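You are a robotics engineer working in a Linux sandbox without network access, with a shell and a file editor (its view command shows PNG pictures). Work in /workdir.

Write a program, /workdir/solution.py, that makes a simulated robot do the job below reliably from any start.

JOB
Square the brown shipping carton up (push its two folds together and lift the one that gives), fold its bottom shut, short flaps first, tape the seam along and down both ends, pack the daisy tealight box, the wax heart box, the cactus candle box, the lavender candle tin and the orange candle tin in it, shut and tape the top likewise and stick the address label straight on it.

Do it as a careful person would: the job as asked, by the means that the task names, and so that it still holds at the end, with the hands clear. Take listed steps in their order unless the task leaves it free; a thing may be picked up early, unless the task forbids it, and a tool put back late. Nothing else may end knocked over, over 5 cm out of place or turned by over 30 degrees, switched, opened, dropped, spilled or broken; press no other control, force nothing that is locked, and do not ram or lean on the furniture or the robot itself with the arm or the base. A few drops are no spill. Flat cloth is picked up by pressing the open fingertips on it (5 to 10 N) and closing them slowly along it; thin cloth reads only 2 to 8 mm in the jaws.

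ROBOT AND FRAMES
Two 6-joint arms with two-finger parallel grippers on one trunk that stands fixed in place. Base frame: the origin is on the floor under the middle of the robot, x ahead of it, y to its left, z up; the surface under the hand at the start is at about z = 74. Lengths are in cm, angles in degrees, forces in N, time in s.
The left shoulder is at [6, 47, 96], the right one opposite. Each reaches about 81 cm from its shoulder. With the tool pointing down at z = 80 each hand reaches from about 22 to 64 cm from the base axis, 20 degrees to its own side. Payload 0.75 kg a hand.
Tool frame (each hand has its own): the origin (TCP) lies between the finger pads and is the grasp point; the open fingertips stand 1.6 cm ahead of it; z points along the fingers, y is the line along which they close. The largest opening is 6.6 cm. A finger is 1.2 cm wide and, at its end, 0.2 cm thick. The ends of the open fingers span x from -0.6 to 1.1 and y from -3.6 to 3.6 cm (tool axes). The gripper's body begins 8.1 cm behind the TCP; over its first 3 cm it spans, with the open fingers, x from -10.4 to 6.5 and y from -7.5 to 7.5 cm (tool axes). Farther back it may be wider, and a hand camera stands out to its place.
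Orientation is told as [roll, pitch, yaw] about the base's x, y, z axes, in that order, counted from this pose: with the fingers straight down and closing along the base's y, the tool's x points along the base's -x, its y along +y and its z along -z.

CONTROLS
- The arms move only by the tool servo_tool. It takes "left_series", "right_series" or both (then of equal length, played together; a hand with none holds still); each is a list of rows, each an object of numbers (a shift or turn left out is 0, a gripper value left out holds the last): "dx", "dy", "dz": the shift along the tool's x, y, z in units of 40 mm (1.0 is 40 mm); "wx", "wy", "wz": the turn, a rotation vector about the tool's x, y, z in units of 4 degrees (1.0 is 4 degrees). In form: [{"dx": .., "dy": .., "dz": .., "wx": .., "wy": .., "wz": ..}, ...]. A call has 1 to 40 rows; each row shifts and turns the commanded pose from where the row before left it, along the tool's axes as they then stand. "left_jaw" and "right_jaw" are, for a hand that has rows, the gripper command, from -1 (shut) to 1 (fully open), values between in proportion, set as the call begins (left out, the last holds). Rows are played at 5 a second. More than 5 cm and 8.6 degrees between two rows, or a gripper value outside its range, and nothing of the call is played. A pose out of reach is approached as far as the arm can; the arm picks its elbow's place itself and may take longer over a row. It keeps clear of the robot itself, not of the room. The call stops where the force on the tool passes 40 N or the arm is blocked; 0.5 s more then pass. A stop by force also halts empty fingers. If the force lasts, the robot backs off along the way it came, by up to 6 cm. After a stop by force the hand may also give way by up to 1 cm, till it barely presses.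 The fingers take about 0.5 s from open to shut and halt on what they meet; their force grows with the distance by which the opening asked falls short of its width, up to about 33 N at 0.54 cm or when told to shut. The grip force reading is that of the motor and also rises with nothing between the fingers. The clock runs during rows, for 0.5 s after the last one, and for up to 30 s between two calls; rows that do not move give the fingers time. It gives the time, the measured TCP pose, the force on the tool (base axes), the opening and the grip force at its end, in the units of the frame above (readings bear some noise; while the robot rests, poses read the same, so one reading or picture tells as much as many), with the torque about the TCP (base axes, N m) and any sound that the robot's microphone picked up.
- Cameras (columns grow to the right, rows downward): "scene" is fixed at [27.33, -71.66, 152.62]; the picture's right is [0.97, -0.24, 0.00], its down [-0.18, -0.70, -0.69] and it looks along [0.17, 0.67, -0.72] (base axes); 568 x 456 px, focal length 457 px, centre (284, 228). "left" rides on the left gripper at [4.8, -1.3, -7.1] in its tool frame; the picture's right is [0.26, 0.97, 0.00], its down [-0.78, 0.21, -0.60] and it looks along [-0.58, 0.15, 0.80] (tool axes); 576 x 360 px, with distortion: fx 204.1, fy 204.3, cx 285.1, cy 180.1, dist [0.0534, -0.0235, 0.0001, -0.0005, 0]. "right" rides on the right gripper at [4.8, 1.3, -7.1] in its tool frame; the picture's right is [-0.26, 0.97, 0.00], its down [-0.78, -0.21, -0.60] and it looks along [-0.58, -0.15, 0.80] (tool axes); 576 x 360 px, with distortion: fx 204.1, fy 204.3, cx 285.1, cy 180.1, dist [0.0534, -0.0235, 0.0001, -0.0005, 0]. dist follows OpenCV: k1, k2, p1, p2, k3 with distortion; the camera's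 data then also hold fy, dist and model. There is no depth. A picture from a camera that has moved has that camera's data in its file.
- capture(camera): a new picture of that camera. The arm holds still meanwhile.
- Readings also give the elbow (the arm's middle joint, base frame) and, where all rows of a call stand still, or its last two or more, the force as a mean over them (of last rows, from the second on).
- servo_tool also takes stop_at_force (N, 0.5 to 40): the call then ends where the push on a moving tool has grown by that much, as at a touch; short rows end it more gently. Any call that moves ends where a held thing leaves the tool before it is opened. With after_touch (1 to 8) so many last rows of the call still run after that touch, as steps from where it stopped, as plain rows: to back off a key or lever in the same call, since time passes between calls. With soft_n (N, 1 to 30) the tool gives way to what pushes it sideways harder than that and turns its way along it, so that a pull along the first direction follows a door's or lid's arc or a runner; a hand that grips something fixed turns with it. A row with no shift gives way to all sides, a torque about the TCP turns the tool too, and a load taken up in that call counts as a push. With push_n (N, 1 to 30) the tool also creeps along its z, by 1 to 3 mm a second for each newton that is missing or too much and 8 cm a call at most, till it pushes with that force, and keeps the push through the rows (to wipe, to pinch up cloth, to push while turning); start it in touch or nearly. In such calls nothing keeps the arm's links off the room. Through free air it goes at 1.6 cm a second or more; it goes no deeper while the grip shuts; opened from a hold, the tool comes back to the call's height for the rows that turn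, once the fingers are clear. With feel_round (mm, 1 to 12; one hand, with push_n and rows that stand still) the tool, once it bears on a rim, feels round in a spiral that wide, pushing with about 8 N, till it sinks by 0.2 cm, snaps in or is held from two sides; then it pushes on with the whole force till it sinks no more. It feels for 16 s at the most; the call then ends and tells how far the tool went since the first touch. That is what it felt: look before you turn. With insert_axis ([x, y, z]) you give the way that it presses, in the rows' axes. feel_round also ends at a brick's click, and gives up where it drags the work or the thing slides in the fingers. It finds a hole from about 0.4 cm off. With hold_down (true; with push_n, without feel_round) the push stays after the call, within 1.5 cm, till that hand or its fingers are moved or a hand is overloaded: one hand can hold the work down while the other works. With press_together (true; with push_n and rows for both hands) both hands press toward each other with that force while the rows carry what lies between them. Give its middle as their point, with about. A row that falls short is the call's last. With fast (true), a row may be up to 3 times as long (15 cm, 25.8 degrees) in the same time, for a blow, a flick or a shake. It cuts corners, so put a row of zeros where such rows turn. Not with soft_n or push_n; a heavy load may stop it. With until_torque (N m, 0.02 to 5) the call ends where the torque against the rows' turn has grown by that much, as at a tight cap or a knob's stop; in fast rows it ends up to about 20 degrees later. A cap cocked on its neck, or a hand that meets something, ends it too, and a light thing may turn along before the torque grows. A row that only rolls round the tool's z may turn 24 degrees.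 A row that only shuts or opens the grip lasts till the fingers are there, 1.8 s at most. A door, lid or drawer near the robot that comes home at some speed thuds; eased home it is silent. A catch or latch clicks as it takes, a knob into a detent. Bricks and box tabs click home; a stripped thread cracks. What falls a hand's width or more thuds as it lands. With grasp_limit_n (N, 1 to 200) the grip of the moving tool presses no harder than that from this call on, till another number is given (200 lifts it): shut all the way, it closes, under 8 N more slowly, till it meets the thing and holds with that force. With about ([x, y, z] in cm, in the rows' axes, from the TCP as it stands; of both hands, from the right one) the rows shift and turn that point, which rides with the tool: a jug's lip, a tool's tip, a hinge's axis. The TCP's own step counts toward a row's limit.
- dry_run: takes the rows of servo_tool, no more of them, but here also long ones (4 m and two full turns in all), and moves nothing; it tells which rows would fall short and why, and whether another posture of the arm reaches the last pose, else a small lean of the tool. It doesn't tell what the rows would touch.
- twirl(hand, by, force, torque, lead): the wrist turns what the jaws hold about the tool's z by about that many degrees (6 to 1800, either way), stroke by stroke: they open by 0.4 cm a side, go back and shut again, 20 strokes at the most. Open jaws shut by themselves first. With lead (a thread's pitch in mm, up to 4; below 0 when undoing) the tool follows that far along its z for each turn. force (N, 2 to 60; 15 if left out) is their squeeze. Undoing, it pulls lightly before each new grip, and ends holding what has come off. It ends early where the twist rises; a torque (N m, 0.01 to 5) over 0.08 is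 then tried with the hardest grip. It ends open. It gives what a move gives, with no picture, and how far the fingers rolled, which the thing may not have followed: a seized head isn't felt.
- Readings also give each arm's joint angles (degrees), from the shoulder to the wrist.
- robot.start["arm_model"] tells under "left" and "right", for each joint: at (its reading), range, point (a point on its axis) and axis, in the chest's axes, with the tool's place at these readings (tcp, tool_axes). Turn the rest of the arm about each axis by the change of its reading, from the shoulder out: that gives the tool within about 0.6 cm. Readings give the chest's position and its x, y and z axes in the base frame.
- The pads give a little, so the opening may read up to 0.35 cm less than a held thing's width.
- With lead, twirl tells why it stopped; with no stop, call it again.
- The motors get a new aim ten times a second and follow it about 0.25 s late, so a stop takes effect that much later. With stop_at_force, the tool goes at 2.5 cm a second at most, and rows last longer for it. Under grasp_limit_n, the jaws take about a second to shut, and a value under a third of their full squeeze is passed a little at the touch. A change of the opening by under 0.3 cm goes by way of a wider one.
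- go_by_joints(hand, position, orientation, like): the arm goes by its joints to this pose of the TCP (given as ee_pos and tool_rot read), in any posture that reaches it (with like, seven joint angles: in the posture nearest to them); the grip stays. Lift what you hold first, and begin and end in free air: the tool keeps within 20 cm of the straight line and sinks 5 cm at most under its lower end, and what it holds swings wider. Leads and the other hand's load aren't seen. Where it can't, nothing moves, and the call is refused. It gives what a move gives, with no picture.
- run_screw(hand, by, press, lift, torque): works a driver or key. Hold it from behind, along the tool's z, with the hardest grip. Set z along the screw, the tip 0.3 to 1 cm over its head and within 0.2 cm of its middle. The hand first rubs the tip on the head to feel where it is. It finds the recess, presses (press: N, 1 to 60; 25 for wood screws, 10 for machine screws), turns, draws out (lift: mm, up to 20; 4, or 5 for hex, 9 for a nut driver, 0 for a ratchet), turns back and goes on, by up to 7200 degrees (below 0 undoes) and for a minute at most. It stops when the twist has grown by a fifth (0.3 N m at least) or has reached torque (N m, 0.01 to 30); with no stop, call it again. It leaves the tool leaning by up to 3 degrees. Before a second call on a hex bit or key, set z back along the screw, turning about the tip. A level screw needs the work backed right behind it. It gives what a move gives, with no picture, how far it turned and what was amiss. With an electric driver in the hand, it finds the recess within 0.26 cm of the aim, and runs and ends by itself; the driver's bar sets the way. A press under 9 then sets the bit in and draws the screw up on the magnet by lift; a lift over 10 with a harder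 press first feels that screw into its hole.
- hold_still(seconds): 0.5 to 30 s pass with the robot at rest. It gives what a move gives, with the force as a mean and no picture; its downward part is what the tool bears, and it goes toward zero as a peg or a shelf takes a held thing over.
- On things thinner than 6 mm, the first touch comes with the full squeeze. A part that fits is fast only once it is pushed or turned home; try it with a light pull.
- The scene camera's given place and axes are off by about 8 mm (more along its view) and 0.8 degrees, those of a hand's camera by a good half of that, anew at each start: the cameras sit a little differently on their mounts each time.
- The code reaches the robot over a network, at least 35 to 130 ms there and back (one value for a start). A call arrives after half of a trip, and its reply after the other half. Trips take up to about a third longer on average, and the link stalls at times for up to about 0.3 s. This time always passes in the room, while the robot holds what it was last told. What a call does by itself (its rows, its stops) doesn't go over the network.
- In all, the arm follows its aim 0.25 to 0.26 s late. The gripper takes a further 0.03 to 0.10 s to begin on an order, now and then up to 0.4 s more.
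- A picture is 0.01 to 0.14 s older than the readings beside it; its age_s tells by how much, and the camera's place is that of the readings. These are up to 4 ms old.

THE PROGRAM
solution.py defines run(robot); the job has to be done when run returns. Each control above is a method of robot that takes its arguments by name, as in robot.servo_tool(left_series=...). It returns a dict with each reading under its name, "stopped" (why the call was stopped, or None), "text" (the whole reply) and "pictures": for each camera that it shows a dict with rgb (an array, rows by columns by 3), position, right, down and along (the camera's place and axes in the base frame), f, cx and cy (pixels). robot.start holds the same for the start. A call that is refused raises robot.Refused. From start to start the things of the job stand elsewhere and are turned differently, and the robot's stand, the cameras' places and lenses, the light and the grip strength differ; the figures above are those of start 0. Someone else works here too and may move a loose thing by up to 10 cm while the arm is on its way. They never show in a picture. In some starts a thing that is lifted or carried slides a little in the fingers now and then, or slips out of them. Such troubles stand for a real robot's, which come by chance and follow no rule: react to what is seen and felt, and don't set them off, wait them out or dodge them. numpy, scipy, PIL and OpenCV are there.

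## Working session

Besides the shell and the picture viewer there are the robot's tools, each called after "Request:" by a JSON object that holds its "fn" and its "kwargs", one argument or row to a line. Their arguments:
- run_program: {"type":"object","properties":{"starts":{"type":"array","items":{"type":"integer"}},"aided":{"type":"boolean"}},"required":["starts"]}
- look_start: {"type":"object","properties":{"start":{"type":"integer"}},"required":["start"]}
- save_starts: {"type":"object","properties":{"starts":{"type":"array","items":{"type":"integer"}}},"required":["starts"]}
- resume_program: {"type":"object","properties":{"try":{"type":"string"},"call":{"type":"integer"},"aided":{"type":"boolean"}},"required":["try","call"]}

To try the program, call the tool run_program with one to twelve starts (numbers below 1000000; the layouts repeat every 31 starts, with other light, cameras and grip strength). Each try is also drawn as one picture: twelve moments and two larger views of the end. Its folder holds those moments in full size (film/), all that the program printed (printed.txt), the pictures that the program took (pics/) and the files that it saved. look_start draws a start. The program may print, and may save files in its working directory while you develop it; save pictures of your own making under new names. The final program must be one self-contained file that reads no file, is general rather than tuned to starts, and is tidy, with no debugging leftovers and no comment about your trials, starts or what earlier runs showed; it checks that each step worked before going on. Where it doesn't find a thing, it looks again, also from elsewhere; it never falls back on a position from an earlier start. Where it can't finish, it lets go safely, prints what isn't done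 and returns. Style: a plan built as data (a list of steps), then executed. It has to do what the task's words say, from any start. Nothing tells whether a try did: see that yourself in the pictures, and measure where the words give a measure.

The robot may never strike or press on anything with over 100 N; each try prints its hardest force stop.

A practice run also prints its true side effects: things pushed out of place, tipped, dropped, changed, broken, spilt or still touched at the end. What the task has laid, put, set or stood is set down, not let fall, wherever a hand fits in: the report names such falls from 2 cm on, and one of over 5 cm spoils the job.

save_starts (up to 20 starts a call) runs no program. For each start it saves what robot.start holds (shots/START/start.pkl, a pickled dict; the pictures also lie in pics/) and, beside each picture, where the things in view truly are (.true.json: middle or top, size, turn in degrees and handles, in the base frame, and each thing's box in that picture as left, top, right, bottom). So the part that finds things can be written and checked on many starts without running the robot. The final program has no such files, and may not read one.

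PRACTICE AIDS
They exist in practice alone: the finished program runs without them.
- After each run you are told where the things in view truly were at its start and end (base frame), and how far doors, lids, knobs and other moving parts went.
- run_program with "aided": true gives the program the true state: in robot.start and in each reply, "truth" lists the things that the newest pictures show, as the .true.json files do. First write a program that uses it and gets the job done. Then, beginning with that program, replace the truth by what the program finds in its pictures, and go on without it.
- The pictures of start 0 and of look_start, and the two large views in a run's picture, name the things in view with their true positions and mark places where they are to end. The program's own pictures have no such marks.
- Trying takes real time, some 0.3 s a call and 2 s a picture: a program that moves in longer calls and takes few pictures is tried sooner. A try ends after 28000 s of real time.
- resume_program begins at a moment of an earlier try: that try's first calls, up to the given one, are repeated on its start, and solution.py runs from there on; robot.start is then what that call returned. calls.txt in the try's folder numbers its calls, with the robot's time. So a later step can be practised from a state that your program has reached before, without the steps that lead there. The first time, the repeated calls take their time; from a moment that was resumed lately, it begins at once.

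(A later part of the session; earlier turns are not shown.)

```bash
cd /workdir && cat src/d_things.py src/e_vision.py
```

```text
# ---------------------------------------------------------------------------------------------------------------------
# The things of the job
# ---------------------------------------------------------------------------------------------------------------------

CARD, FLAP = 0.35, 8.5
HALF_LENGTH, HALF_WIDTH = 12.0, 8.5  # inside the carton
SHORT_HINGE, LONG_HINGE = 4.7, 5.05  # half the heights of the walls
END, TOP = HALF_LENGTH + CARD, LONG_HINGE + CARD / 2
STRAIGHT, CLOSED = (0, 0, 0, 0), (90, 90, 90, 90)
TABLE_TOP = Block(Pose((0, 0, TABLE - 50)), (200, 200, 50))
PLATFORM = Block(Pose((0, 0, 70)), (20, 70, 13.3))


@dataclass(frozen=True)
class Tint:
    """A colour: its hues, and the saturations at which it begins, is full and ends.

    Like all paints, it gives for each pixel of a view how much of that pixel it covers.
    """
    hues: tuple
    faintest: float
    full: float
    deepest: float = 1.1

    def __call__(self, view):
        fits = (((view.hue - self.hues[0]) % 360 < self.hues[1] - self.hues[0])
                & (view.saturation < self.deepest) & (view.value > 0.2))
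        return fits * np.clip((view.saturation - self.faintest) / (self.full - self.faintest), 0, 1)


@dataclass(frozen=True)
class Filled:
    """A paint together with the print and labels that it surrounds."""
    paint: object

    def __call__(self, view):
        share = np.float32(self.paint(view))
        patches = np.uint8(cv2.GaussianBlur(share, (0, 0), 0.8) > 0.55)
        groups = cv2.connectedComponents(cv2.dilate(patches, np.ones((9, 9))))[1][patches > 0]
        pixels = np.int32(np.argwhere(patches)[:, ::-1])
        for group in np.flatnonzero(np.bincount(groups) > 20):
            cv2.fillConvexPoly(share, cv2.convexHull(pixels[groups == group]), 1)
        return share


def slate(view):
    return view.bluish * np.clip((0.7 - view.value) / 0.3, 0, 1) * (view.saturation < 0.3)


def paper(view):
    share = np.clip((view.value - 0.45) / 0.4, 0, 1) * np.clip((0.3 - view.saturation) / 0.2, 0, 1)
    return cv2.morphologyEx(share, cv2.MORPH_CLOSE, np.ones((5, 5)))


CARD_BROWN = Tint((28.5, 42), 0.12, 0.31, 0.58)
TAPE_BROWN = Tint((18, 40), 0.52, 0.62)
GUN_RED = Tint((-14, 14), 0.19, 0.5)


def cuboid(length, width, height, middle=(0, 0, 0)):
    return [Block(Pose(middle), (length / 2, width / 2, height / 2))]


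def drum(radius, height, middle=(0, 0, 0)):
    half = (radius * cos(7), radius * sin(15), height / 2)
    return [Block(level(*middle, yaw), half) for yaw in range(0, 180, 30)]


@dataclass(eq=False)
class Thing:
    """A rigid thing: its painted parts and its bulk in its own frame, the yaws it may have, and where it is."""
    name: str
    parts: list
    bulk: list
    height: float
    yaws: range
    pose: Pose = None

    def blocks(self):
        return placed(self.bulk, self.pose) if self.pose else []


def box(name, size, paint):
    yaws = range(0, 90 if size[0] == size[1] else 180, 15)
    return Thing(name, [(cuboid(*size), Filled(paint))], cuboid(*size), size[2] / 2, yaws)


def tin(name, paint):
    return Thing(name, [(drum(2.5, 3.8), Filled(paint))], drum(2.7, 3.8), 1.9, range(1))


def goods():
    return [box("daisy tealight box", (9, 4.6, 2.4), Tint((43, 66), 0.12, 0.33)),
            box("wax heart box", (7.5, 5, 2.6), Tint((-48, -14), 0.08, 0.22)),
            box("cactus candle box", (5.2, 5.2, 4), Tint((95, 150), 0.09, 0.26)),
            tin("lavender candle tin", Tint((248, 290), 0.1, 0.27)),
            tin("orange candle tin", Tint((15, 38), 0.47, 0.55))]


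def tape_gun():
    """Lying, with x along the handle toward the head and the origin in the middle of the handle."""
    parts = [(cuboid(12.5, 1.8, 3.1, (0.6, 0, 0.2)), GUN_RED), (drum(3.55, 0.2, (13.05, 2.7, 2.75)), GUN_RED)]
    bulk = cuboid(14, 2.2, 4, (1, 0, 0)) + cuboid(11, 11, 5.8, (13.2, 2.55, 0)) + cuboid(8, 5, 5.8, (21, -2.2, 0))
    return Thing("tape gun", parts, bulk, 2.9, range(-60, 61, 6))


def label_feeder():
    """With the origin in the middle of the label, whose end at -x stands free."""
    body = cuboid(10.7, 11.8, 7.4, (3, 0, -3.8))
    parts = [(body, Filled(slate)), (cuboid(11.4, 7.6, 0.02), paper)]
    return Thing("label feeder", parts, body + cuboid(11.4, 7.6, 0.1), 7.5, range(-60, 61, 10))


@dataclass(eq=False)
class Carton:
    """The carton. Its x runs along the long walls, and its z along the tube toward the end that is being worked on.

    Flaps are listed in the order of their walls: +x, -x, +y, -y. Their angles count inward from straight.
    """
    pose: Pose
    skew: float = 0.0
    upper: tuple = STRAIGHT
    lower: tuple = STRAIGHT

    def wall(self, index):
        """The frame of a wall, with x outward and z along the tube."""
        side = SIDES[index % 2]
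        if index < 2:
            inner = level(side * HALF_LENGTH, 0, 0, 90 - 90 * side - self.skew)
        else:
            inner = level(side * HALF_WIDTH * sin(self.skew), side * HALF_WIDTH * cos(self.skew), 0, 90 * side)
        return self.pose @ Pose(inner(CARD / 2, 0, 0), inner.R)

    def flap(self, index, end=1):
        """The frame of a flap, at the middle of its crease, with x outward and z toward its free edge."""
        hinge = Pose((0, 0, end * (SHORT_HINGE if index < 2 else LONG_HINGE)), turn(X, 90 - 90 * end))
        return self.wall(index) @ hinge @ Pose(R=turn(Y, -(self.upper if end > 0 else self.lower)[index]))

    def blocks(self):
        widths, heights = (8.5, 8.5, 12, 12), (SHORT_HINGE, SHORT_HINGE, LONG_HINGE, LONG_HINGE)
        walls = [Block(self.wall(i), (CARD / 2, widths[i], heights[i])) for i in range(4)]
        return walls + [Block(self.flap(i, end) @ Pose((0, 0, FLAP / 2)), (CARD / 2, widths[i] - CARD, FLAP / 2))
                        for end in SIDES for i in range(4)]

    def at(self, pose, **changes):
        return replace(self, pose=pose, **changes)

    def bottom(self):
        return min(panel.pose.p[2] - np.abs(panel.pose.R[2]) @ panel.half for panel in self.blocks())

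    def resting(self, gap=0.0):
        """The same carton raised or lowered so that it is a gap above the table."""
        return self.at(self.pose.shifted((TABLE + gap - self.bottom()) * Z))


# ---------------------------------------------------------------------------------------------------------------------
# Seeing
# ---------------------------------------------------------------------------------------------------------------------

class Eye:
    """A camera, with what has been learned about how it sits on its mount and about its colour cast."""

    def __init__(self, name, arm=None):
        self.name, self.arm = name, arm
        self.mount_error = Pose()
        self.casts = []


class View:
    """One picture, white-balanced on its brightest parts."""

    def __init__(self, eye, picture, reading):
        self.eye = eye
        self.focal = vec(picture["f"], picture.get("fy", picture["f"]))
        self.centre = vec(picture["cx"], picture["cy"]) - 0.5
        self.distortion = picture.get("dist", (0, 0))[:2]
        self.mount = Pose(picture["position"], axes_along(vec(*picture["along"]), vec(*picture["down"])))
        if eye.arm:
            self.joints = np.delete(reading[f"{eye.name}_joint angles"], 2)
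            self.mount = Arm(eye.name).pose_at(self.joints).inverse() @ self.mount
        rgb = cv2.GaussianBlur(np.float32(picture["rgb"]), (0, 0), 0.7)
        some = rgb[::4, ::4].reshape(-1, 3)
        ranked = some[np.argsort(some.min(1))]
        white = np.median(ranked[int(0.86 * len(some)):int(0.96 * len(some))], 0) + 1
        eye.casts.append(white / white.mean())
        rgb /= np.median(eye.casts, 0) * max(white.mean(), 150)
        self.hue, self.saturation, self.value = cv2.split(cv2.cvtColor(rgb, cv2.COLOR_RGB2HSV))
        dark = np.float32(self.value < 0.48)
        blueness = cv2.blur((rgb[..., 2] - rgb[..., 0]) * dark, (7, 7)) / (cv2.blur(self.value * dark, (7, 7)) + 0.02)
        self.bluish = cv2.dilate(np.uint8(blueness > 0.06), np.ones((5, 5)))
        dull = np.uint8(dark * (cv2.blur(self.saturation * self.value, (3, 3)) < 0.04) * (1 - self.bluish))
        self.hidden = cv2.dilate(cv2.morphologyEx(dull, cv2.MORPH_OPEN, np.ones((4, 4))), np.ones((5, 5)))
        self.painted = {}

    @property
    def pose(self):
        arm = self.eye.arm
        carrier = arm.pose_at(self.joints + arm.zero_error) if arm else Pose()
        return carrier @ self.mount @ self.eye.mount_error

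    def project(self, points):
        seen = self.pose.local(points)
        flat = seen[..., :2] / np.maximum(seen[..., 2:], 0.01)
        squared = np.minimum((flat ** 2).sum(-1, keepdims=True), 3.2)
        return self.centre + self.focal * flat * (1 + self.distortion[0] * squared + self.distortion[1] * squared ** 2)

    def share_of(self, paint):
        if paint not in self.painted:
            self.painted[paint] = cv2.GaussianBlur(np.float32(paint(self)), (0, 0), 0.8)
        return self.painted[paint]

    def votes(self, paint, points):
        """1 where points show in a colour, -1 where they do not, 0 where they are hidden or out of the picture."""
        share = self.share_of(paint)
        ballot = np.where(self.hidden & (share < 0.5), 0, 2 * share - 1)
        return sample(ballot, self.project(points), order=0)


def sample(image, pixels, order=1, outside=0):
    return map_coordinates(image, [pixels[..., 1], pixels[..., 0]], order=order, cval=outside)


def core_of(blocks):
    """A few points spread through the inside of blocks."""
    return np.concatenate([block.pose(lattice(*((-0.8, 0, 0.8) if half > 1.7 else (0,) for half in block.half))
                                      * block.half) for block in blocks])


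def search(views, parts, spots, yaws):
    """The pose, out of all spots and yaws, at which the parts of a thing show best in their colours."""
    promise = sum(view.votes(parts[0][1], spots) for view in views)
    spots = spots[promise >= min(promise.max(), 0)]
    scores = np.zeros((len(yaws), len(spots)))
    for blocks, paint in parts:
        points = core_of(blocks)
        for view in views:
            for score, yaw in zip(scores, yaws):
                score += view.votes(paint, spots[:, None] + points @ turn(Z, yaw).T).mean(1)
    yaw, spot = np.unravel_index(scores.argmax(), scores.shape)
    return level(*spots[spot], yaws[yaw])


@functools.lru_cache(maxsize=None)
def edge_marks(half):
    """Points along the edges of a block, and the directions of these edges."""
    points, directions = [], []
    for axis in np.flatnonzero(np.array(half) > 0.5):
        count = int(np.clip(3 * half[axis], 2, 14))
        ticks = [np.linspace(-1, 1, 2 * count + 1)[1::2] if other == axis else SIDES for other in range(3)]
        points.append(lattice(*ticks) * half)
        directions.append(np.tile(np.eye(3)[axis], (4 * count, 1)))
    return np.concatenate(points), np.concatenate(directions)


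def marks_on(blocks):
    return np.concatenate([block.pose(edge_marks(block.half)[0]) for block in blocks])


class Outline:
    """The marks on the outline of some blocks in a view, each matched with the nearby edge of their colour."""

    def __init__(self, view, blocks, paint, reach):
        self.view, camera = view, view.pose
        points = marks_on(blocks)
        directions = np.concatenate([edge_marks(block.half)[1] @ block.pose.R.T for block in blocks])
        across = unit(np.cross(directions, points - camera.p))
        probes = points + vec(-0.6, -0.03, 0.03, 0.6)[:, None, None] * across
        covered = np.any([block.pierced(camera.p, probes) for block in blocks], 0)
        outward = 1.0 * (covered[1] & ~covered[2:].any(0)) - (covered[2] & ~covered[:2].any(0))
        pixels = view.project(points)
        index = np.flatnonzero((outward != 0) & (sample(view.hidden, pixels, 0, 1) == 0))
        points, pixels = points[index], pixels[index]
        normals = unit((view.project(points + 0.01 * directions[index]) - pixels)[:, ::-1] * (1, -1))
        scales = ((view.project(points + 0.01 * (outward[:, None] * across)[index]) - pixels) * normals).sum(1) * 100
        normals, scales = normals * np.sign(scales)[:, None], np.abs(scales)
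        steps = np.linspace(-1, 1, 41) * np.maximum(reach * scales, 3)[:, None]
        line = pixels[:, None] + steps[..., None] * normals[:, None]
        blur = (np.maximum(steps[:, -1] / 12, 1.8)[:, None] * normals)[:, None]
        drop = sample(view.share_of(paint), line - blur) - sample(view.share_of(paint), line + blur)
        drop *= sample(view.hidden, line + blur, 0, 1) == 0
        best = (drop * (1 - 0.4 * np.abs(np.linspace(-1, 1, 41)))).argmax(1)
        peak = np.maximum(drop - 0.3, 0) * (np.abs(steps - steps[np.arange(len(best)), best, None])
                                            <= np.maximum(steps[:, -1:] / 8, 3))
        found = peak.max(1, initial=0) > 0.1
        edges = (line * peak[..., None]).sum(1)[found] / peak.sum(1)[found, None]
        self.expected = len(index)
        self.index, self.edges, self.gauge = index[found], edges, (normals / scales[:, None])[found]

    def misfit(self, marks):
        return ((self.view.project(marks[self.index]) - self.edges) * self.gauge).sum(1)


def refine(views, model, spread, reaches=(2, 1.2, 0.7, 0.5)):
    """Fit outlines to the pictures. model(x) gives painted parts; x is thought to lie within about spread of zero.

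    Returns x, its remaining uncertainty, and the share of the visible outline that was found where it should be.
    """
    x, spread = np.zeros(len(spread)), vec(*spread)
    for reach in reaches:
        outlines = [[Outline(view, blocks, paint, reach) for view in views] for blocks, paint in model(x * spread)]

        def misfit(guess):
            marks = [marks_on(blocks) for blocks, _ in model(guess * spread)]
            return np.concatenate([outline.misfit(points) for part, points in zip(outlines, marks) for outline in part])

        errors = misfit(x)
        slopes = np.array([(misfit(x + 0.01 * nudge) - errors) * 100 for nudge in np.eye(len(x))]).T
        step = np.zeros(len(x))
        for tolerance in reach * vec(1, 0.6, 0.4, 0.3, 0.3):
            weighted = slopes.T / (1 + ((errors + slopes @ step) / tolerance) ** 2) ** 2 / 0.3 ** 2
            certainty = weighted @ slopes + np.eye(len(x))
            step = -np.linalg.solve(certainty, weighted @ errors + x)
        x = x + step
    matched = (np.abs(misfit(x)) < 0.35).sum() / max(sum(outline.expected for part in outlines for outline in part), 12)
    return x * spread, np.sqrt(np.diag(np.linalg.inv(certainty))) * spread, matched


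def nudged(pose, x):
    """A pose shifted on the table by x[0] and x[1] and turned by x[2]."""
    return Pose(pose.p + (x[0], x[1], 0), turn(Z, x[2]) @ pose.R)


def around(point, span, step=1.2):
    ticks = np.arange(-span, span + 0.01, step)
    return point + lattice(ticks, ticks, (0,))


def find_thing(views, thing, spots):
    """The pose of a thing that stands near one of the spots, or None."""
    rough = search(views, thing.parts, spots, thing.yaws)
    x, doubt, matched = refine(views, lambda x: [(placed(blocks, nudged(rough, x)), paint) for blocks, paint in thing.parts],
                               (2, 2, 15 * (len(thing.yaws) > 1)))
    pose = nudged(rough, x)
    shown = np.mean([np.any([view.votes(paint, pose(core_of(blocks))) > 0 for view in views], 0).mean()
                     for blocks, paint in thing.parts])
    log('   find', thing.name[:6], pose.p[:2].round(1), round(pose.yaw), doubt, round(matched, 2), round(shown, 2))
    return pose if matched > 0.45 and doubt[:2].max() < 0.35 and shown > 0.7 else None


def find_carton(views, carton, span):
    """The carton as it shows within a span of where it is expected, with its skew and flaps, or None."""
    pose = carton.pose
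    if span:
        parts = [(carton.at(Pose(R=pose.R)).blocks(), CARD_BROWN)]
        pose = search(views, parts, around(pose.p, span, 1.5), range(-30, 31, 6)) @ Pose(R=pose.R)
    loose = max(carton.upper + carton.lower) < 60

    def shaped(x):
        return carton.at(nudged(pose, x), skew=carton.skew + x[3], upper=tuple(carton.upper + x[4:])).resting()

    spread = (2, 2, 6, 10 * (loose and carton.skew < 80), *(2 if angle > 85 else 5 for angle in carton.upper))
    x, doubt, matched = refine(views, lambda x: [(shaped(x).blocks(), CARD_BROWN)], spread, (3, 2, 1.2, 0.7, 0.5))
    log('   carton', span, shaped(x).pose.p[:2].round(1), round(shaped(x).pose.yaw), round(shaped(x).skew), np.round(shaped(x).upper), doubt[:2].max().round(2), round(matched, 2))
    return shaped(x) if matched > 0.55 and doubt[:2].max() < 0.3 and doubt[2] < 1.5 else None


def find_table_edge(view):
    """The x at which the bright table top begins."""
    ticks = np.arange(12, 42, 0.25)
    pixels = view.project(lattice(ticks, np.arange(-45, 25, 1.5), (TABLE,))).reshape(len(ticks), -1, 2)
    rise = np.clip(np.diff(sample(view.share_of(paper), pixels, outside=1), axis=0), 0, None).mean(1)
    return ticks[np.convolve(rise, np.ones(3), "same").argmax()]


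def calibrate(eyes, views, carton):
    """Fit the errors of cameras and arms so that all views agree on the carton; returns it and the share matched."""
    panels = carton.at(Pose(R=carton.pose.R)).blocks()
    spread = [3, 3, 5]
    for eye in eyes:
        spread += [0.45] * 3 + [0.4] * 3 + [0.8, 0.5, 0.5, 3, 3, 3, 0.8, 0.8, 0.3] if eye.arm else [0.8, 0.8, 1.2] + [0.8] * 3

    def model(x):
        rest = x[3:]
        for eye in eyes:
            eye.mount_error, rest = Pose(rest[:3], from_rotvec(rest[3:6])), rest[6:]
            if eye.arm:
                eye.arm.zero_error, eye.arm.base_error, rest = rest[:6], rest[6:9], rest[9:]
        return [(placed(panels, nudged(Pose(carton.pose.p), x)), CARD_BROWN)]

    x, _, matched = refine(views, model, spread, (4, 3, 2, 1.2, 0.7, 0.5))
    return carton.at(nudged(carton.pose, x)), matched
```

```bash
cd /workdir && cat src/f_job.py src/g_carton.py
```

```text
# ---------------------------------------------------------------------------------------------------------------------
# What the robot knows of the job, and how it keeps that up to date
# ---------------------------------------------------------------------------------------------------------------------

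FREE_DEPTH = 39.0  # of the table, in front of the leaflet and the supplies
REST_POSTURES = lattice(range(0, 81, 10), (-28,), (112,), (0,), (70,), (0,))


class Job:
    def __init__(self, robot):
        self.body = Body(robot)
        self.left, self.right = self.body.arms
        self.scene = Eye("scene")
        self.eyes = {arm: Eye(arm.name, arm) for arm in self.body.arms}
        self.lookout = vec(*robot.start["pictures"]["scene"]["position"])
        self.edge = find_table_edge(View(self.scene, robot.start["pictures"]["scene"], robot.start))
        self.carton = None
        self.gun, self.feeder, self.goods = tape_gun(), label_feeder(), goods()
        self.homes = {}  # for a hand that holds something, the tool pose at which it can be put down again

    def obstacles(self, *without):
        leaflet = Pose((self.edge + FREE_DEPTH, -17, TABLE), turn(Y, 30)) @ Pose((10, 0, 20))
        fixtures = [TABLE_TOP, PLATFORM, Block(leaflet, (10, 28, 22)),
                    Block(Pose((self.edge + FREE_DEPTH + 14, -85, TABLE)), (15, 21, 22)),
                    Block(Pose((50, -95, TABLE)), (30, 22, 6))]
        things = [thing for thing in (self.carton, self.gun, self.feeder, *self.goods) if thing and thing not in without]
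        return [block for block in fixtures if block not in without] + [b for thing in things for b in thing.blocks()]

    def table_spots(self):
        return lattice(np.arange(self.edge + 1, self.edge + FREE_DEPTH + 14, 1.4), np.arange(-70, 36, 1.4), (TABLE,))

    def look(self, *arms, scene=True):
        eyes = [self.scene] * scene + [self.eyes[arm] for arm in arms]
        return [View(eye, self.body.robot.capture(camera=eye.name)["pictures"][eye.name], self.body.reading)
                for eye in eyes]

    def shadow(self, arm, q, target):
        """For a stack of joint angles, the share of a target's surroundings that the arm hides from the scene camera."""
        centres, radii = arm.hull(q, arm.hand_balls(WIDE))
        rays = unit(target + lattice(*[(-12, 0, 12)] * 2, (-4, 8)) - self.lookout)
        offsets = centres - self.lookout
        aside = (offsets ** 2).sum(-1, keepdims=True) - (offsets @ rays.T) ** 2
        return (aside < (radii[:, None] + 1) ** 2).any(1).mean(1)

    def rest(self, *arms):
        """Fold arms away, out of the scene camera's sight of the work."""
        for arm in arms:
            cost = self.shadow(arm, REST_POSTURES, vec(self.edge + 18, -12, TABLE + 4)) + REST_POSTURES[:, 0] / 1000
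            if np.abs(REST_POSTURES[cost.argmin()] - arm.q).max() > 5:
                self.body.travel(arm, REST_POSTURES[cost.argmin()], self.obstacles())

    def outlooks(self, arm, target, distance):
        """Joint angles, and tool attitudes, from which the hand's camera sees a target past its fingers."""
        attitudes = ATTITUDES[ATTITUDES[:, 2, 2] < -0.45][::3]
        q, stretch = arm.solve(target - attitudes @ vec(0.28 * (10 - distance), 0, distance), attitudes)
        kept = np.flatnonzero(arm.comfort(q, stretch) > 1)
        if len(kept):
            kept = kept[self.body.clearance(arm, q[kept], self.obstacles(), WIDE) > 4]
        return q[kept], attitudes[kept]

    def face(self, arm, target, distance=20, swerve=0):
        """Turn a hand's camera on a target, from a direction about swerve degrees off the present one."""
        for farther in (0, 6, 14, 25):
            q, attitudes = self.outlooks(arm, target, distance + farther)
            if len(q):
                cost = (np.abs(angle_between(attitudes, arm.pose.R) - swerve) / 200 + attitudes[:, 2, 2]
                        + np.abs(q - arm.q).max(1) / 600 + self.shadow(arm, q, target))
                self.body.travel(arm, q[cost.argmin()], self.obstacles())
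                if arm.opening != WIDE:
                    self.body.set_jaws(arm, WIDE)
                return

    def find(self, thing, views):
        """Bring the pose of a thing up to date; where the views do not show it, look again from elsewhere."""
        last, thing.pose = thing.pose, None
        spots = self.table_spots() + thing.height * Z
        spots = spots[gap_to(self.obstacles(TABLE_TOP), spots[:, None], 0) > 0.5]
        thing.pose = last
        sweep = [last.p] * 2 if last else []
        sweep += [vec(self.edge + ahead, y, TABLE) for y in ((-55, -30) if thing is self.gun else (15, -10))
                  for ahead in (12, 30)]
        for attempt, target in enumerate([*sweep, None]):
            near = np.linalg.norm(spots - last.p, axis=1) < 14 if last and attempt < 2 else slice(None)
            if pose := find_thing(views, thing, spots[near]):
                thing.pose = pose
                return
            if target is not None:
                arm = self.left if target[1] > -5 and thing is not self.gun else self.right
                self.face(arm, target, swerve=50)
                views = self.look(arm)
        raise Trouble(f"the {thing.name} is not to be seen")

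    def survey_carton(self):
        """Step back from the carton and measure it with all cameras."""
        for swerve in (0, 50, 50):
            for arm in self.body.arms:
                self.face(arm, self.carton.pose(-4 * arm.sign, 0, 0), 26, swerve)
            views = self.look(*self.body.arms)
            if carton := find_carton(views, self.carton, 0) or find_carton(views, self.carton, 15):
                self.carton = carton
                return views
        raise Trouble("the carton is not to be seen in the shape that it should have")

    def confirm_carton(self):
        """A last look, with the hands about to touch, to see that the carton is still in its place."""
        views = self.look(*self.body.arms)
        carton = find_carton(views, self.carton, 0) or find_carton(views, self.carton, 15)
        if carton and (np.linalg.norm(carton.pose.p - self.carton.pose.p) > 1.2
                       or angle_between(carton.pose.R, self.carton.pose.R) > 5):
            self.carton = carton
            raise Trouble("the carton has been moved")


def spot_flat_carton(job):
    """Find the flat carton, its bottom flaps toward the robot, with the scene camera."""
    flat = Carton(Pose(R=turn(X, -90)), skew=88)
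    views = job.look()
    spots = job.table_spots()[::2] + (flat.resting().pose.p[2] - TABLE) * Z
    rough = search(views, [(flat.blocks(), CARD_BROWN)], spots, range(48, 133, 6))
    job.carton, matched = calibrate([job.scene], views, flat.at(rough @ flat.pose))
    if matched < 0.6:
        raise Trouble("the flat carton is not to be seen")
    return views


def learn_arms(job):
    """Picture the flat carton from many sides with each hand, and learn from that where hands and cameras truly are."""
    job.rest(job.right, job.left)
    views, seen_at = spot_flat_carton(job), job.carton.pose
    for arm in job.body.arms:
        options = [job.outlooks(arm, seen_at(along, 0, 0), distance) for along in (-8, 8) for distance in (15, 24)]
        q, attitudes = (np.concatenate(column) for column in zip(*options))
        chosen = [np.abs(q[:, 5]).argmin()]
        while len(chosen) < 7:
            chosen.append(np.min([angle_between(attitudes, attitudes[index]) + 0.3 * np.abs(q - q[index])[:, :5].sum(1)
                                  for index in chosen], 0).argmax())
        while chosen:
            chosen.sort(key=lambda index: np.abs(q[index] - arm.q).max())
            job.body.travel(arm, q[chosen.pop(0)], job.obstacles(), WIDE)
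            views += job.look(arm, scene=False)
        job.rest(arm)
    spot_flat_carton(job)
    if np.linalg.norm(job.carton.pose(12, 0, 0) - seen_at(12, 0, 0)) > 0.6:
        raise Trouble("the carton has been moved")
    job.carton, matched = calibrate([job.scene, *job.eyes.values()], views, job.carton)
    job.edge = find_table_edge(views[0])
    for arm in job.body.arms:
        job.body.anchor(arm)
    log('   cal', round(matched, 2), job.edge, *(np.r_[a.zero_error, a.base_error].round(1) for a in job.body.arms))
    if matched < 0.75:
        raise Trouble("the pictures of the carton do not agree")


def survey_table(job):
    """Find the tape gun, the label feeder and the goods."""
    job.face(job.right, vec(job.edge + 20, -52, TABLE))
    job.find(job.gun, job.look(job.right))
    job.rest(job.right)
    views = job.look()
    for ahead in (14, 30):
        job.face(job.left, vec(job.edge + ahead, 14, TABLE), 22, swerve=40)
        views += job.look(job.left, scene=False)
    for thing in (job.feeder, *job.goods):
        job.find(thing, views)


# ---------------------------------------------------------------------------------------------------------------------
# Handling the carton
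# ---------------------------------------------------------------------------------------------------------------------

WORKING_YAW, PACKING_YAW = 130, 105
SET = 0.6  # creases spring back to this share of the farthest that they have been bent
OVERFOLD = 131


def square_up(job):
    """Push the two folds together and lift the right one; then fold on past square, so that the creases take a set."""
    body, left, right = job.body, job.left, job.right
    job.survey_carton()
    carton, clutter = job.carton, job.obstacles(job.carton)
    ground = level(*carton.pose(HALF_WIDTH * sin(carton.skew) - HALF_LENGTH, 0, 0)[:2], TABLE, carton.pose.yaw)
    along, first = ground.R[:, 0], 90 - carton.skew

    def opened(angle):
        """The carton opened to an angle, and the places at its folds where the hands bear on it."""
        base = ground @ Pose(R=turn(Y, -max(angle - 90, 0)))
        middle = vec(HALF_LENGTH - HALF_WIDTH * cos(angle), 0, CARD + HALF_WIDTH * sin(angle))
        folds = {left: base(2 * HALF_LENGTH, 0, 0), right: base(2 * HALF_WIDTH * vec(-cos(angle), 0, sin(angle))) - 0.5 * Z}
        return carton.at(base @ Pose(middle, turn(X, -90)), skew=90 - angle), folds

    def place(arm, fold, axes):
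        return np.where(Z, touching(fold, Z, axes), touching(fold, -arm.sign * along, axes))

    keys, attitudes = (first, 90, 110, OVERFOLD), {}
    options = {left: np.array([axes_along(-sin(lean) * along - cos(lean) * Z, side * along)
                               for lean in range(24, 46, 3) for side in SIDES]),
               right: np.array([axes_along(-Z, side * ground.R[:, 1]) for side in SIDES])}
    for arm, opening in ((left, SHUT), (right, WIDE)):
        stages = [Stage(place(arm, folds[arm], options[arm]), options[arm], clutter + shape.blocks())
                  for shape, folds in map(opened, keys)]
        stages.insert(0, replace(stages[0], places=stages[0].places - arm.sign * along))
        attitudes[arm], e = choose_attitudes(arm, stages, opening)
        log('   ease', arm.name, round(e, 2))

    def hands(angle, squeeze, lift=0.0):
        folds = opened(angle)[1]
        inward = {right: unit(folds[left] - folds[right])}
        inward[left] = -inward[right] * (1, 1, np.clip((angle - 90) / 10, 0, 1))
        axes = {arm: attitude_at(angle, keys, attitudes[arm][1:]) for arm in body.arms}
        return {arm: Pose(place(arm, folds[arm] + squeeze * inward[arm] + lift * Z, axes[arm]), axes[arm])
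                for arm in body.arms}

    def pressed(poses, force):
        """A flat carton only buckles open if its left fold is pushed at the very bottom."""
        return {left: Press(poses[left], -force * along - 5 * Z), right: Press(poses[right], force * along)}

    for arm, opening in ((left, 0), (right, WIDE)):
        body.travel(arm, hands(first, -1, 5)[arm], job.obstacles(), opening)
    job.confirm_carton()
    body.together(hands(first, -1, 5), hands(first, -1), pressed(hands(first, -0.6), 0))
    body.together(*(pressed(hands(angle, 0), 13) for angle in (first, 12)), speed=2, dwell=2.4)
    body.together(*(pressed(hands(angle, 0), 9) for angle in (20, 28, 36)), speed=2)
    dbg(job, 'popped', False)
    if (body.lag(left) - body.lag(right)) @ along > 1.2:
        body.together(hands(first, 0.5), hands(first, -1))
        raise Trouble("the carton has stayed flat")
    body.together(*(hands(angle, 0.8) for angle in np.linspace(40, OVERFOLD, 22)), dwell=8)
    dbg(job, 'over')
    body.together(*(hands(angle, 0.5) for angle in np.linspace(OVERFOLD, 70, 14)), hands(64, -1, 0.5), hands(64, -1.5, 5))
    job.carton = opened(70)[0]
    job.survey_carton()
    if abs(job.carton.skew) > 35:
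        raise Trouble("the carton has not stayed open")


def free_place(job, y, yaw):
    """A pose for the carton within reach of both hands, as near to this y as the things on the table allow."""
    ideal = vec(max(job.edge + 13, 40), y, TABLE + 3)
    spots = ideal + lattice(np.arange(-1, 4.1), np.arange(-8, 2.1), (0,))
    footprint = lattice(np.linspace(-END, END, 13), np.linspace(-9, 9, 9), (0,)) @ turn(Z, yaw).T
    gap = gap_to(job.obstacles(job.carton, TABLE_TOP), spots[:, None] + footprint, 0)
    return level(*spots[(np.linalg.norm(spots - ideal, axis=1) + np.maximum(3.5 - gap, 0) ** 2 * 2).argmin()], yaw)


def way_of(carton, goal, roll, hold, clutter):
    """The carton, squared, at the key moments of being lifted, rolled about its x, carried and set down at a goal."""
    start = replace(carton, skew=0.0).resting()
    swing = wrap(goal.yaw - start.pose.yaw)
    end = start.at(Pose(goal.p, turn(Z, swing) @ start.pose.R @ turn(X, roll))).resting()
    aloft = []
    for share in np.linspace(0, 1, 3 + abs(roll) // 18):
        advance = min(share * (1 + abs(roll) // 180), 1)
        spot = start.pose(hold) + advance * (end.pose(hold) - start.pose(hold))
        axes = turn(Z, swing * advance) @ start.pose.R @ turn(X, roll * share)
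        for gap in (2.5, 4.5, 6.5, 9) if roll else (0.3,):
            key = start.at(Pose(spot - axes @ hold, axes)).resting(gap)
            if gap_to(clutter, marks_on(key.blocks()), 0) > 1:
                break
        aloft.append(key)
    heights = vec(*(key.pose(hold)[2] for key in aloft))
    arch = np.minimum(np.maximum.accumulate(heights), np.maximum.accumulate(heights[::-1])[::-1])
    return [start, *(key.at(key.pose.shifted(rise * Z)) for key, rise in zip(aloft, arch - heights)), end]


def carry(job, goal, rolls=(0,), hold=vec(0, 0, 1.5), slants=(0, 20, -20), force=6.0):
    """Carry the carton between the hands to a goal, rolling it on the way by the handiest of the given angles.

    The open right hand steers one end wall with both fingertips; the shut left one is the pivot at the other.
    """
    body, left, right = job.body, job.left, job.right
    clutter = job.obstacles(job.carton)

    def plan(arm, way, options, opening):
        stages = []
        for key in way:
            attitudes = options(key.pose.R)
            places = touching(key.pose(hold - arm.sign * END * X), -arm.sign * key.pose.R[:, 0], attitudes)
            stages.append(Stage(places, attitudes, clutter + key.blocks()))
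        return choose_attitudes(arm, stages, opening)

    plans = []
    for way in (way_of(job.carton, goal, roll, hold, clutter) for roll in rolls):
        for line in turn(X, slants)[..., 1]:
            plans.append((way, *plan(right, way, lambda axes: astride(axes @ line, -axes[:, 0]), WIDE)))
    way, steering, _ = max(plans, key=lambda option: round(option[2], 1))
    pivoting, e = plan(left, way, lambda axes: ATTITUDES[ATTITUDES[..., 2] @ axes[:, 0] < -0.5], SHUT)
    log('   carry', goal.p[:2], [round(float(p[2]), 1) for p in plans], round(e, 1))

    def hands(index, push, gap=0.0, pose=None):
        pose = pose or way[index].pose
        return {arm: touch(pose(hold - arm.sign * (END + gap) * X), -arm.sign * pose.R[:, 0], attitudes[index], push)
                for arm, attitudes in ((left, pivoting), (right, steering))}

    ready = hands(0, 0, 2 + 5 * abs(sin(job.carton.skew)), job.carton.pose)
    for arm, opening in ((right, WIDE), (left, SHUT)):
        body.travel(arm, ready[arm].pose, job.obstacles(), opening)
    job.confirm_carton()
    body.together(hands(0, 0), hands(0, force), speed=2.5)
    dbg(job, 'held')
    body.together(*(hands(index, force) for index in range(1, len(way))), speed=7)
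    job.carton = way[-1]
    dbg(job, 'down')
    body.together(hands(-1, 0), hands(-1, 0, 2.5), speed=2.5)
    if job.carton.pose.R[2, 2] < 0:
        job.carton = Carton(job.carton.pose @ Pose(R=turn(X, 180)), 0.0, STRAIGHT, CLOSED)


def bring_to(job, y, yaw):
    """See that the carton stands square at its place, and push it there if it does not."""
    for attempt in range(3):
        job.survey_carton()
        goal = free_place(job, y, yaw)
        if (np.linalg.norm((job.carton.pose.p - goal.p)[:2]) < 2.5 and abs(job.carton.pose.yaw - yaw) < 7
                and abs(job.carton.skew) < 7 + 4 * attempt):
            return
        carry(job, goal, force=6.0 if job.goods[0].pose else 10.0)
    raise Trouble("the carton does not stay in its place")


def stand_bottom_up(job):
    if job.carton.pose.R[2, 2] < 0.5:
        carry(job, free_place(job, -15, WORKING_YAW), (90,), vec(0, 0, 0), (0, -20, 20, -40, 40))
    bring_to(job, -15, WORKING_YAW)


def turn_upright(job):
    if job.carton.lower != CLOSED:
        carry(job, free_place(job, -21, PACKING_YAW), (180, -180), vec(0, 0, -1.5))
    bring_to(job, -21, PACKING_YAW)


class FlapPair:
    """Two opposite flaps, pushed by both hands at once so that the light carton stays where it is."""

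    def __init__(self, job, hands, course, along=0.0):
        """hands: for each arm, (flap, opening). course: the flaps' angles with the distances from the crease."""
        self.job, self.hands, self.along = job, hands, along
        self.angles, self.radii = np.array(course, float).T
        self.way = np.sign(self.angles[-1] - self.angles[0])
        self.attitudes, self.ease = {}, AMPLE
        for arm, (flap, opening) in hands.items():
            between = Block(Pose(job.carton.pose(0, 0, 30), job.carton.wall(flap).R), (0, 22, 22))
            stages = []
            for angle in self.angles:
                point, normal = self.spot(flap, angle)
                crease = job.carton.wall(flap).R[:, 1]
                options = ATTITUDES if opening == SHUT else astride(crease, Z, range(-90, 91, 5))
                obstacles = job.obstacles(job.carton) + self.carton_at(angle).blocks() + [between]
                grazing = np.maximum(options[..., 2] @ normal + sin(24), 0)
                stages.append(Stage(touching(point, normal, options), options, obstacles, 40 * grazing))
            self.attitudes[arm], ease = choose_attitudes(arm, stages, opening)
            self.ease = min(self.ease, ease)

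    def carton_at(self, angle):
        moved = [flap for flap, _ in self.hands.values()]
        carton = self.job.carton
        return replace(carton, upper=tuple(angle if i in moved else carton.upper[i] for i in range(4)))

    def spot(self, flap, angle):
        """Where a hand pushes on a flap, and the normal there."""
        frame = self.carton_at(angle).flap(flap)
        radius = np.interp(self.way * angle, self.way * self.angles, self.radii)
        point = frame(self.way * CARD / 2, 0, radius) + self.along * self.job.carton.pose.R[:, 0]
        return point, self.way * frame.R[:, 0]

    def waypoint(self, arm, angle, force=0.0, gap=0.0):
        point, normal = self.spot(self.hands[arm][0], angle)
        axes = attitude_at(self.way * angle, self.way * self.angles, self.attitudes[arm])
        return touch(point + gap * normal, normal, axes, force)

    def reached(self, arm):
        """The angle to which a hand has pushed its flap."""
        hinge = self.carton_at(0).flap(self.hands[arm][0])
        x, _, z = hinge.local(self.job.body.tool(arm)(lattice((-0.35, 0.85), (0,), (FINGERTIP,)))).T
        return self.way * (self.way * atan2(-x, z) + atan2(CARD / 2, np.hypot(x, z))).max()

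    def approach(self, gap=2.5):
        for arm, (_, opening) in self.hands.items():
            self.job.body.travel(arm, self.waypoint(arm, self.angles[0], gap=gap).pose, self.job.obstacles(), opening)
        self.job.confirm_carton()

    def push(self, angles, force=0.0, **options):
        paths = {arm: [self.waypoint(arm, angle, force) for angle in angles] for arm in self.hands}
        self.job.body.stroke(paths, **options)


def fold_short_flaps(job, deepest):
    """Fold the short flaps well into the carton, so that they stay about level when they are let go."""
    body = job.body
    pair = FlapPair(job, {job.left: (0, WIDE), job.right: (1, WIDE)}, [(0, 7), (45, 6.5), (90, 5.5), (deepest, 3.8)])
    pair.approach()
    pair.push(np.linspace(0, deepest, 20))
    for force in (3, 6, 9):
        if short := [arm for arm in body.arms if pair.reached(arm) < deepest - 2]:
            body.stroke({arm: [pair.waypoint(arm, deepest, force)] for arm in short})
    body.wait(7)
    reached = [pair.reached(arm) for arm in body.arms]
    dbg(job, f'short over {pair.ease:.1f} {np.round(reached)}')
    pair.push(np.linspace(deepest, 65, 7))
    body.together({arm: arm.pose @ Pose((0, 0, -7)) for arm in body.arms})
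    job.carton = replace(pair.carton_at(SET * deepest), skew=0.0)
    bring_to(job, -15, WORKING_YAW)
    if min(reached) < 130:
        raise Trouble("a short flap has not gone far enough down")


def fold_long_flaps(job):
    """Fold the long flaps shut, and leave the left hand holding both down with a finger on either side of the seam."""
    body, left, right, pose = job.body, job.left, job.right, job.carton.pose
    first = min(*job.carton.upper[2:], -3)
    pair = FlapPair(job, {left: (3, SHUT), right: (2, WIDE)}, [(first, 7.3), (5, 7.3), (40, 7.3), (90, 6.3)], along=4)
    pair.approach()
    pair.push(np.linspace(first, 17, 6))
    for force in (5, 9, 12, 15, 18, None):  # the flaps have to ride up over the corners of the short ones
        angle = np.mean([pair.reached(arm) for arm in body.arms])
        dbg(job, f'long before {force}: {angle:.0f}', False)
        if angle > 28:
            break
        if force is None:
            raise Trouble("the long flaps jam on the short ones")
        pair.push([angle + 5], force, dwell=1.6)
    pair.push(np.linspace(45, 88, 7))
    pair.push([90], force=4)
    dbg(job, 'long shut')
    job.carton = replace(job.carton, upper=CLOSED)
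    if max(body.lag(arm)[2] for arm in body.arms) > 1.2:
        raise Trouble("the long flaps do not lie flat")
    options = np.concatenate([astride(pose.R @ turn(Z, slant)[:, 1], Z) for slant in range(-40, 41, 10)])
    spot = pose(7.5, 0, TOP)
    ease, q = body.ease(left, touching(spot + 1.5 * Z, Z, options), options, job.obstacles(), WIDE)
    axes = options[(np.minimum(ease, 1) - np.abs(q - left.q).max(1) / 150).argmax()]
    log('   straddle', round(pair.ease, 1), ease.max().round(1), angle_between(axes, left.pose.R).round())
    body.move(left, touch(pose(7, -2.5, TOP + 0.8), Z, axes), touch(spot + 0.8 * Z, Z, axes), speed=3.5)
    body.set_jaws(left, WIDE)
    body.move(left, touch(spot, Z, axes, 10), speed=2)
    body.move(right, right.pose @ Pose((0, 0, -7)))
    body.anchor(right)
    dbg(job, 'straddled')


def open_wide(job):
    """Bend the long top flaps outward, to make room for the hand."""
    course = [(angle, 6.2) for angle in (0, -30, -60, -90)]
    pair = FlapPair(job, {job.left: (3, SHUT), job.right: (2, SHUT)}, course, along=7)
    log('   splay', round(pair.ease, 1))
    pair.approach(1.8)
    pair.push(np.linspace(0, -90, 10), dwell=4)
    dbg(job, 'splayed')
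    job.body.together({arm: arm.pose.shifted(9 * Z - 2 * arm.pose.R[:, 2]) for arm in job.body.arms})
    job.carton = pair.carton_at(-52)
    bring_to(job, -21, PACKING_YAW)
    if max(job.carton.upper[2:]) > -35:
        raise Trouble("the long flaps have sprung back up")
```

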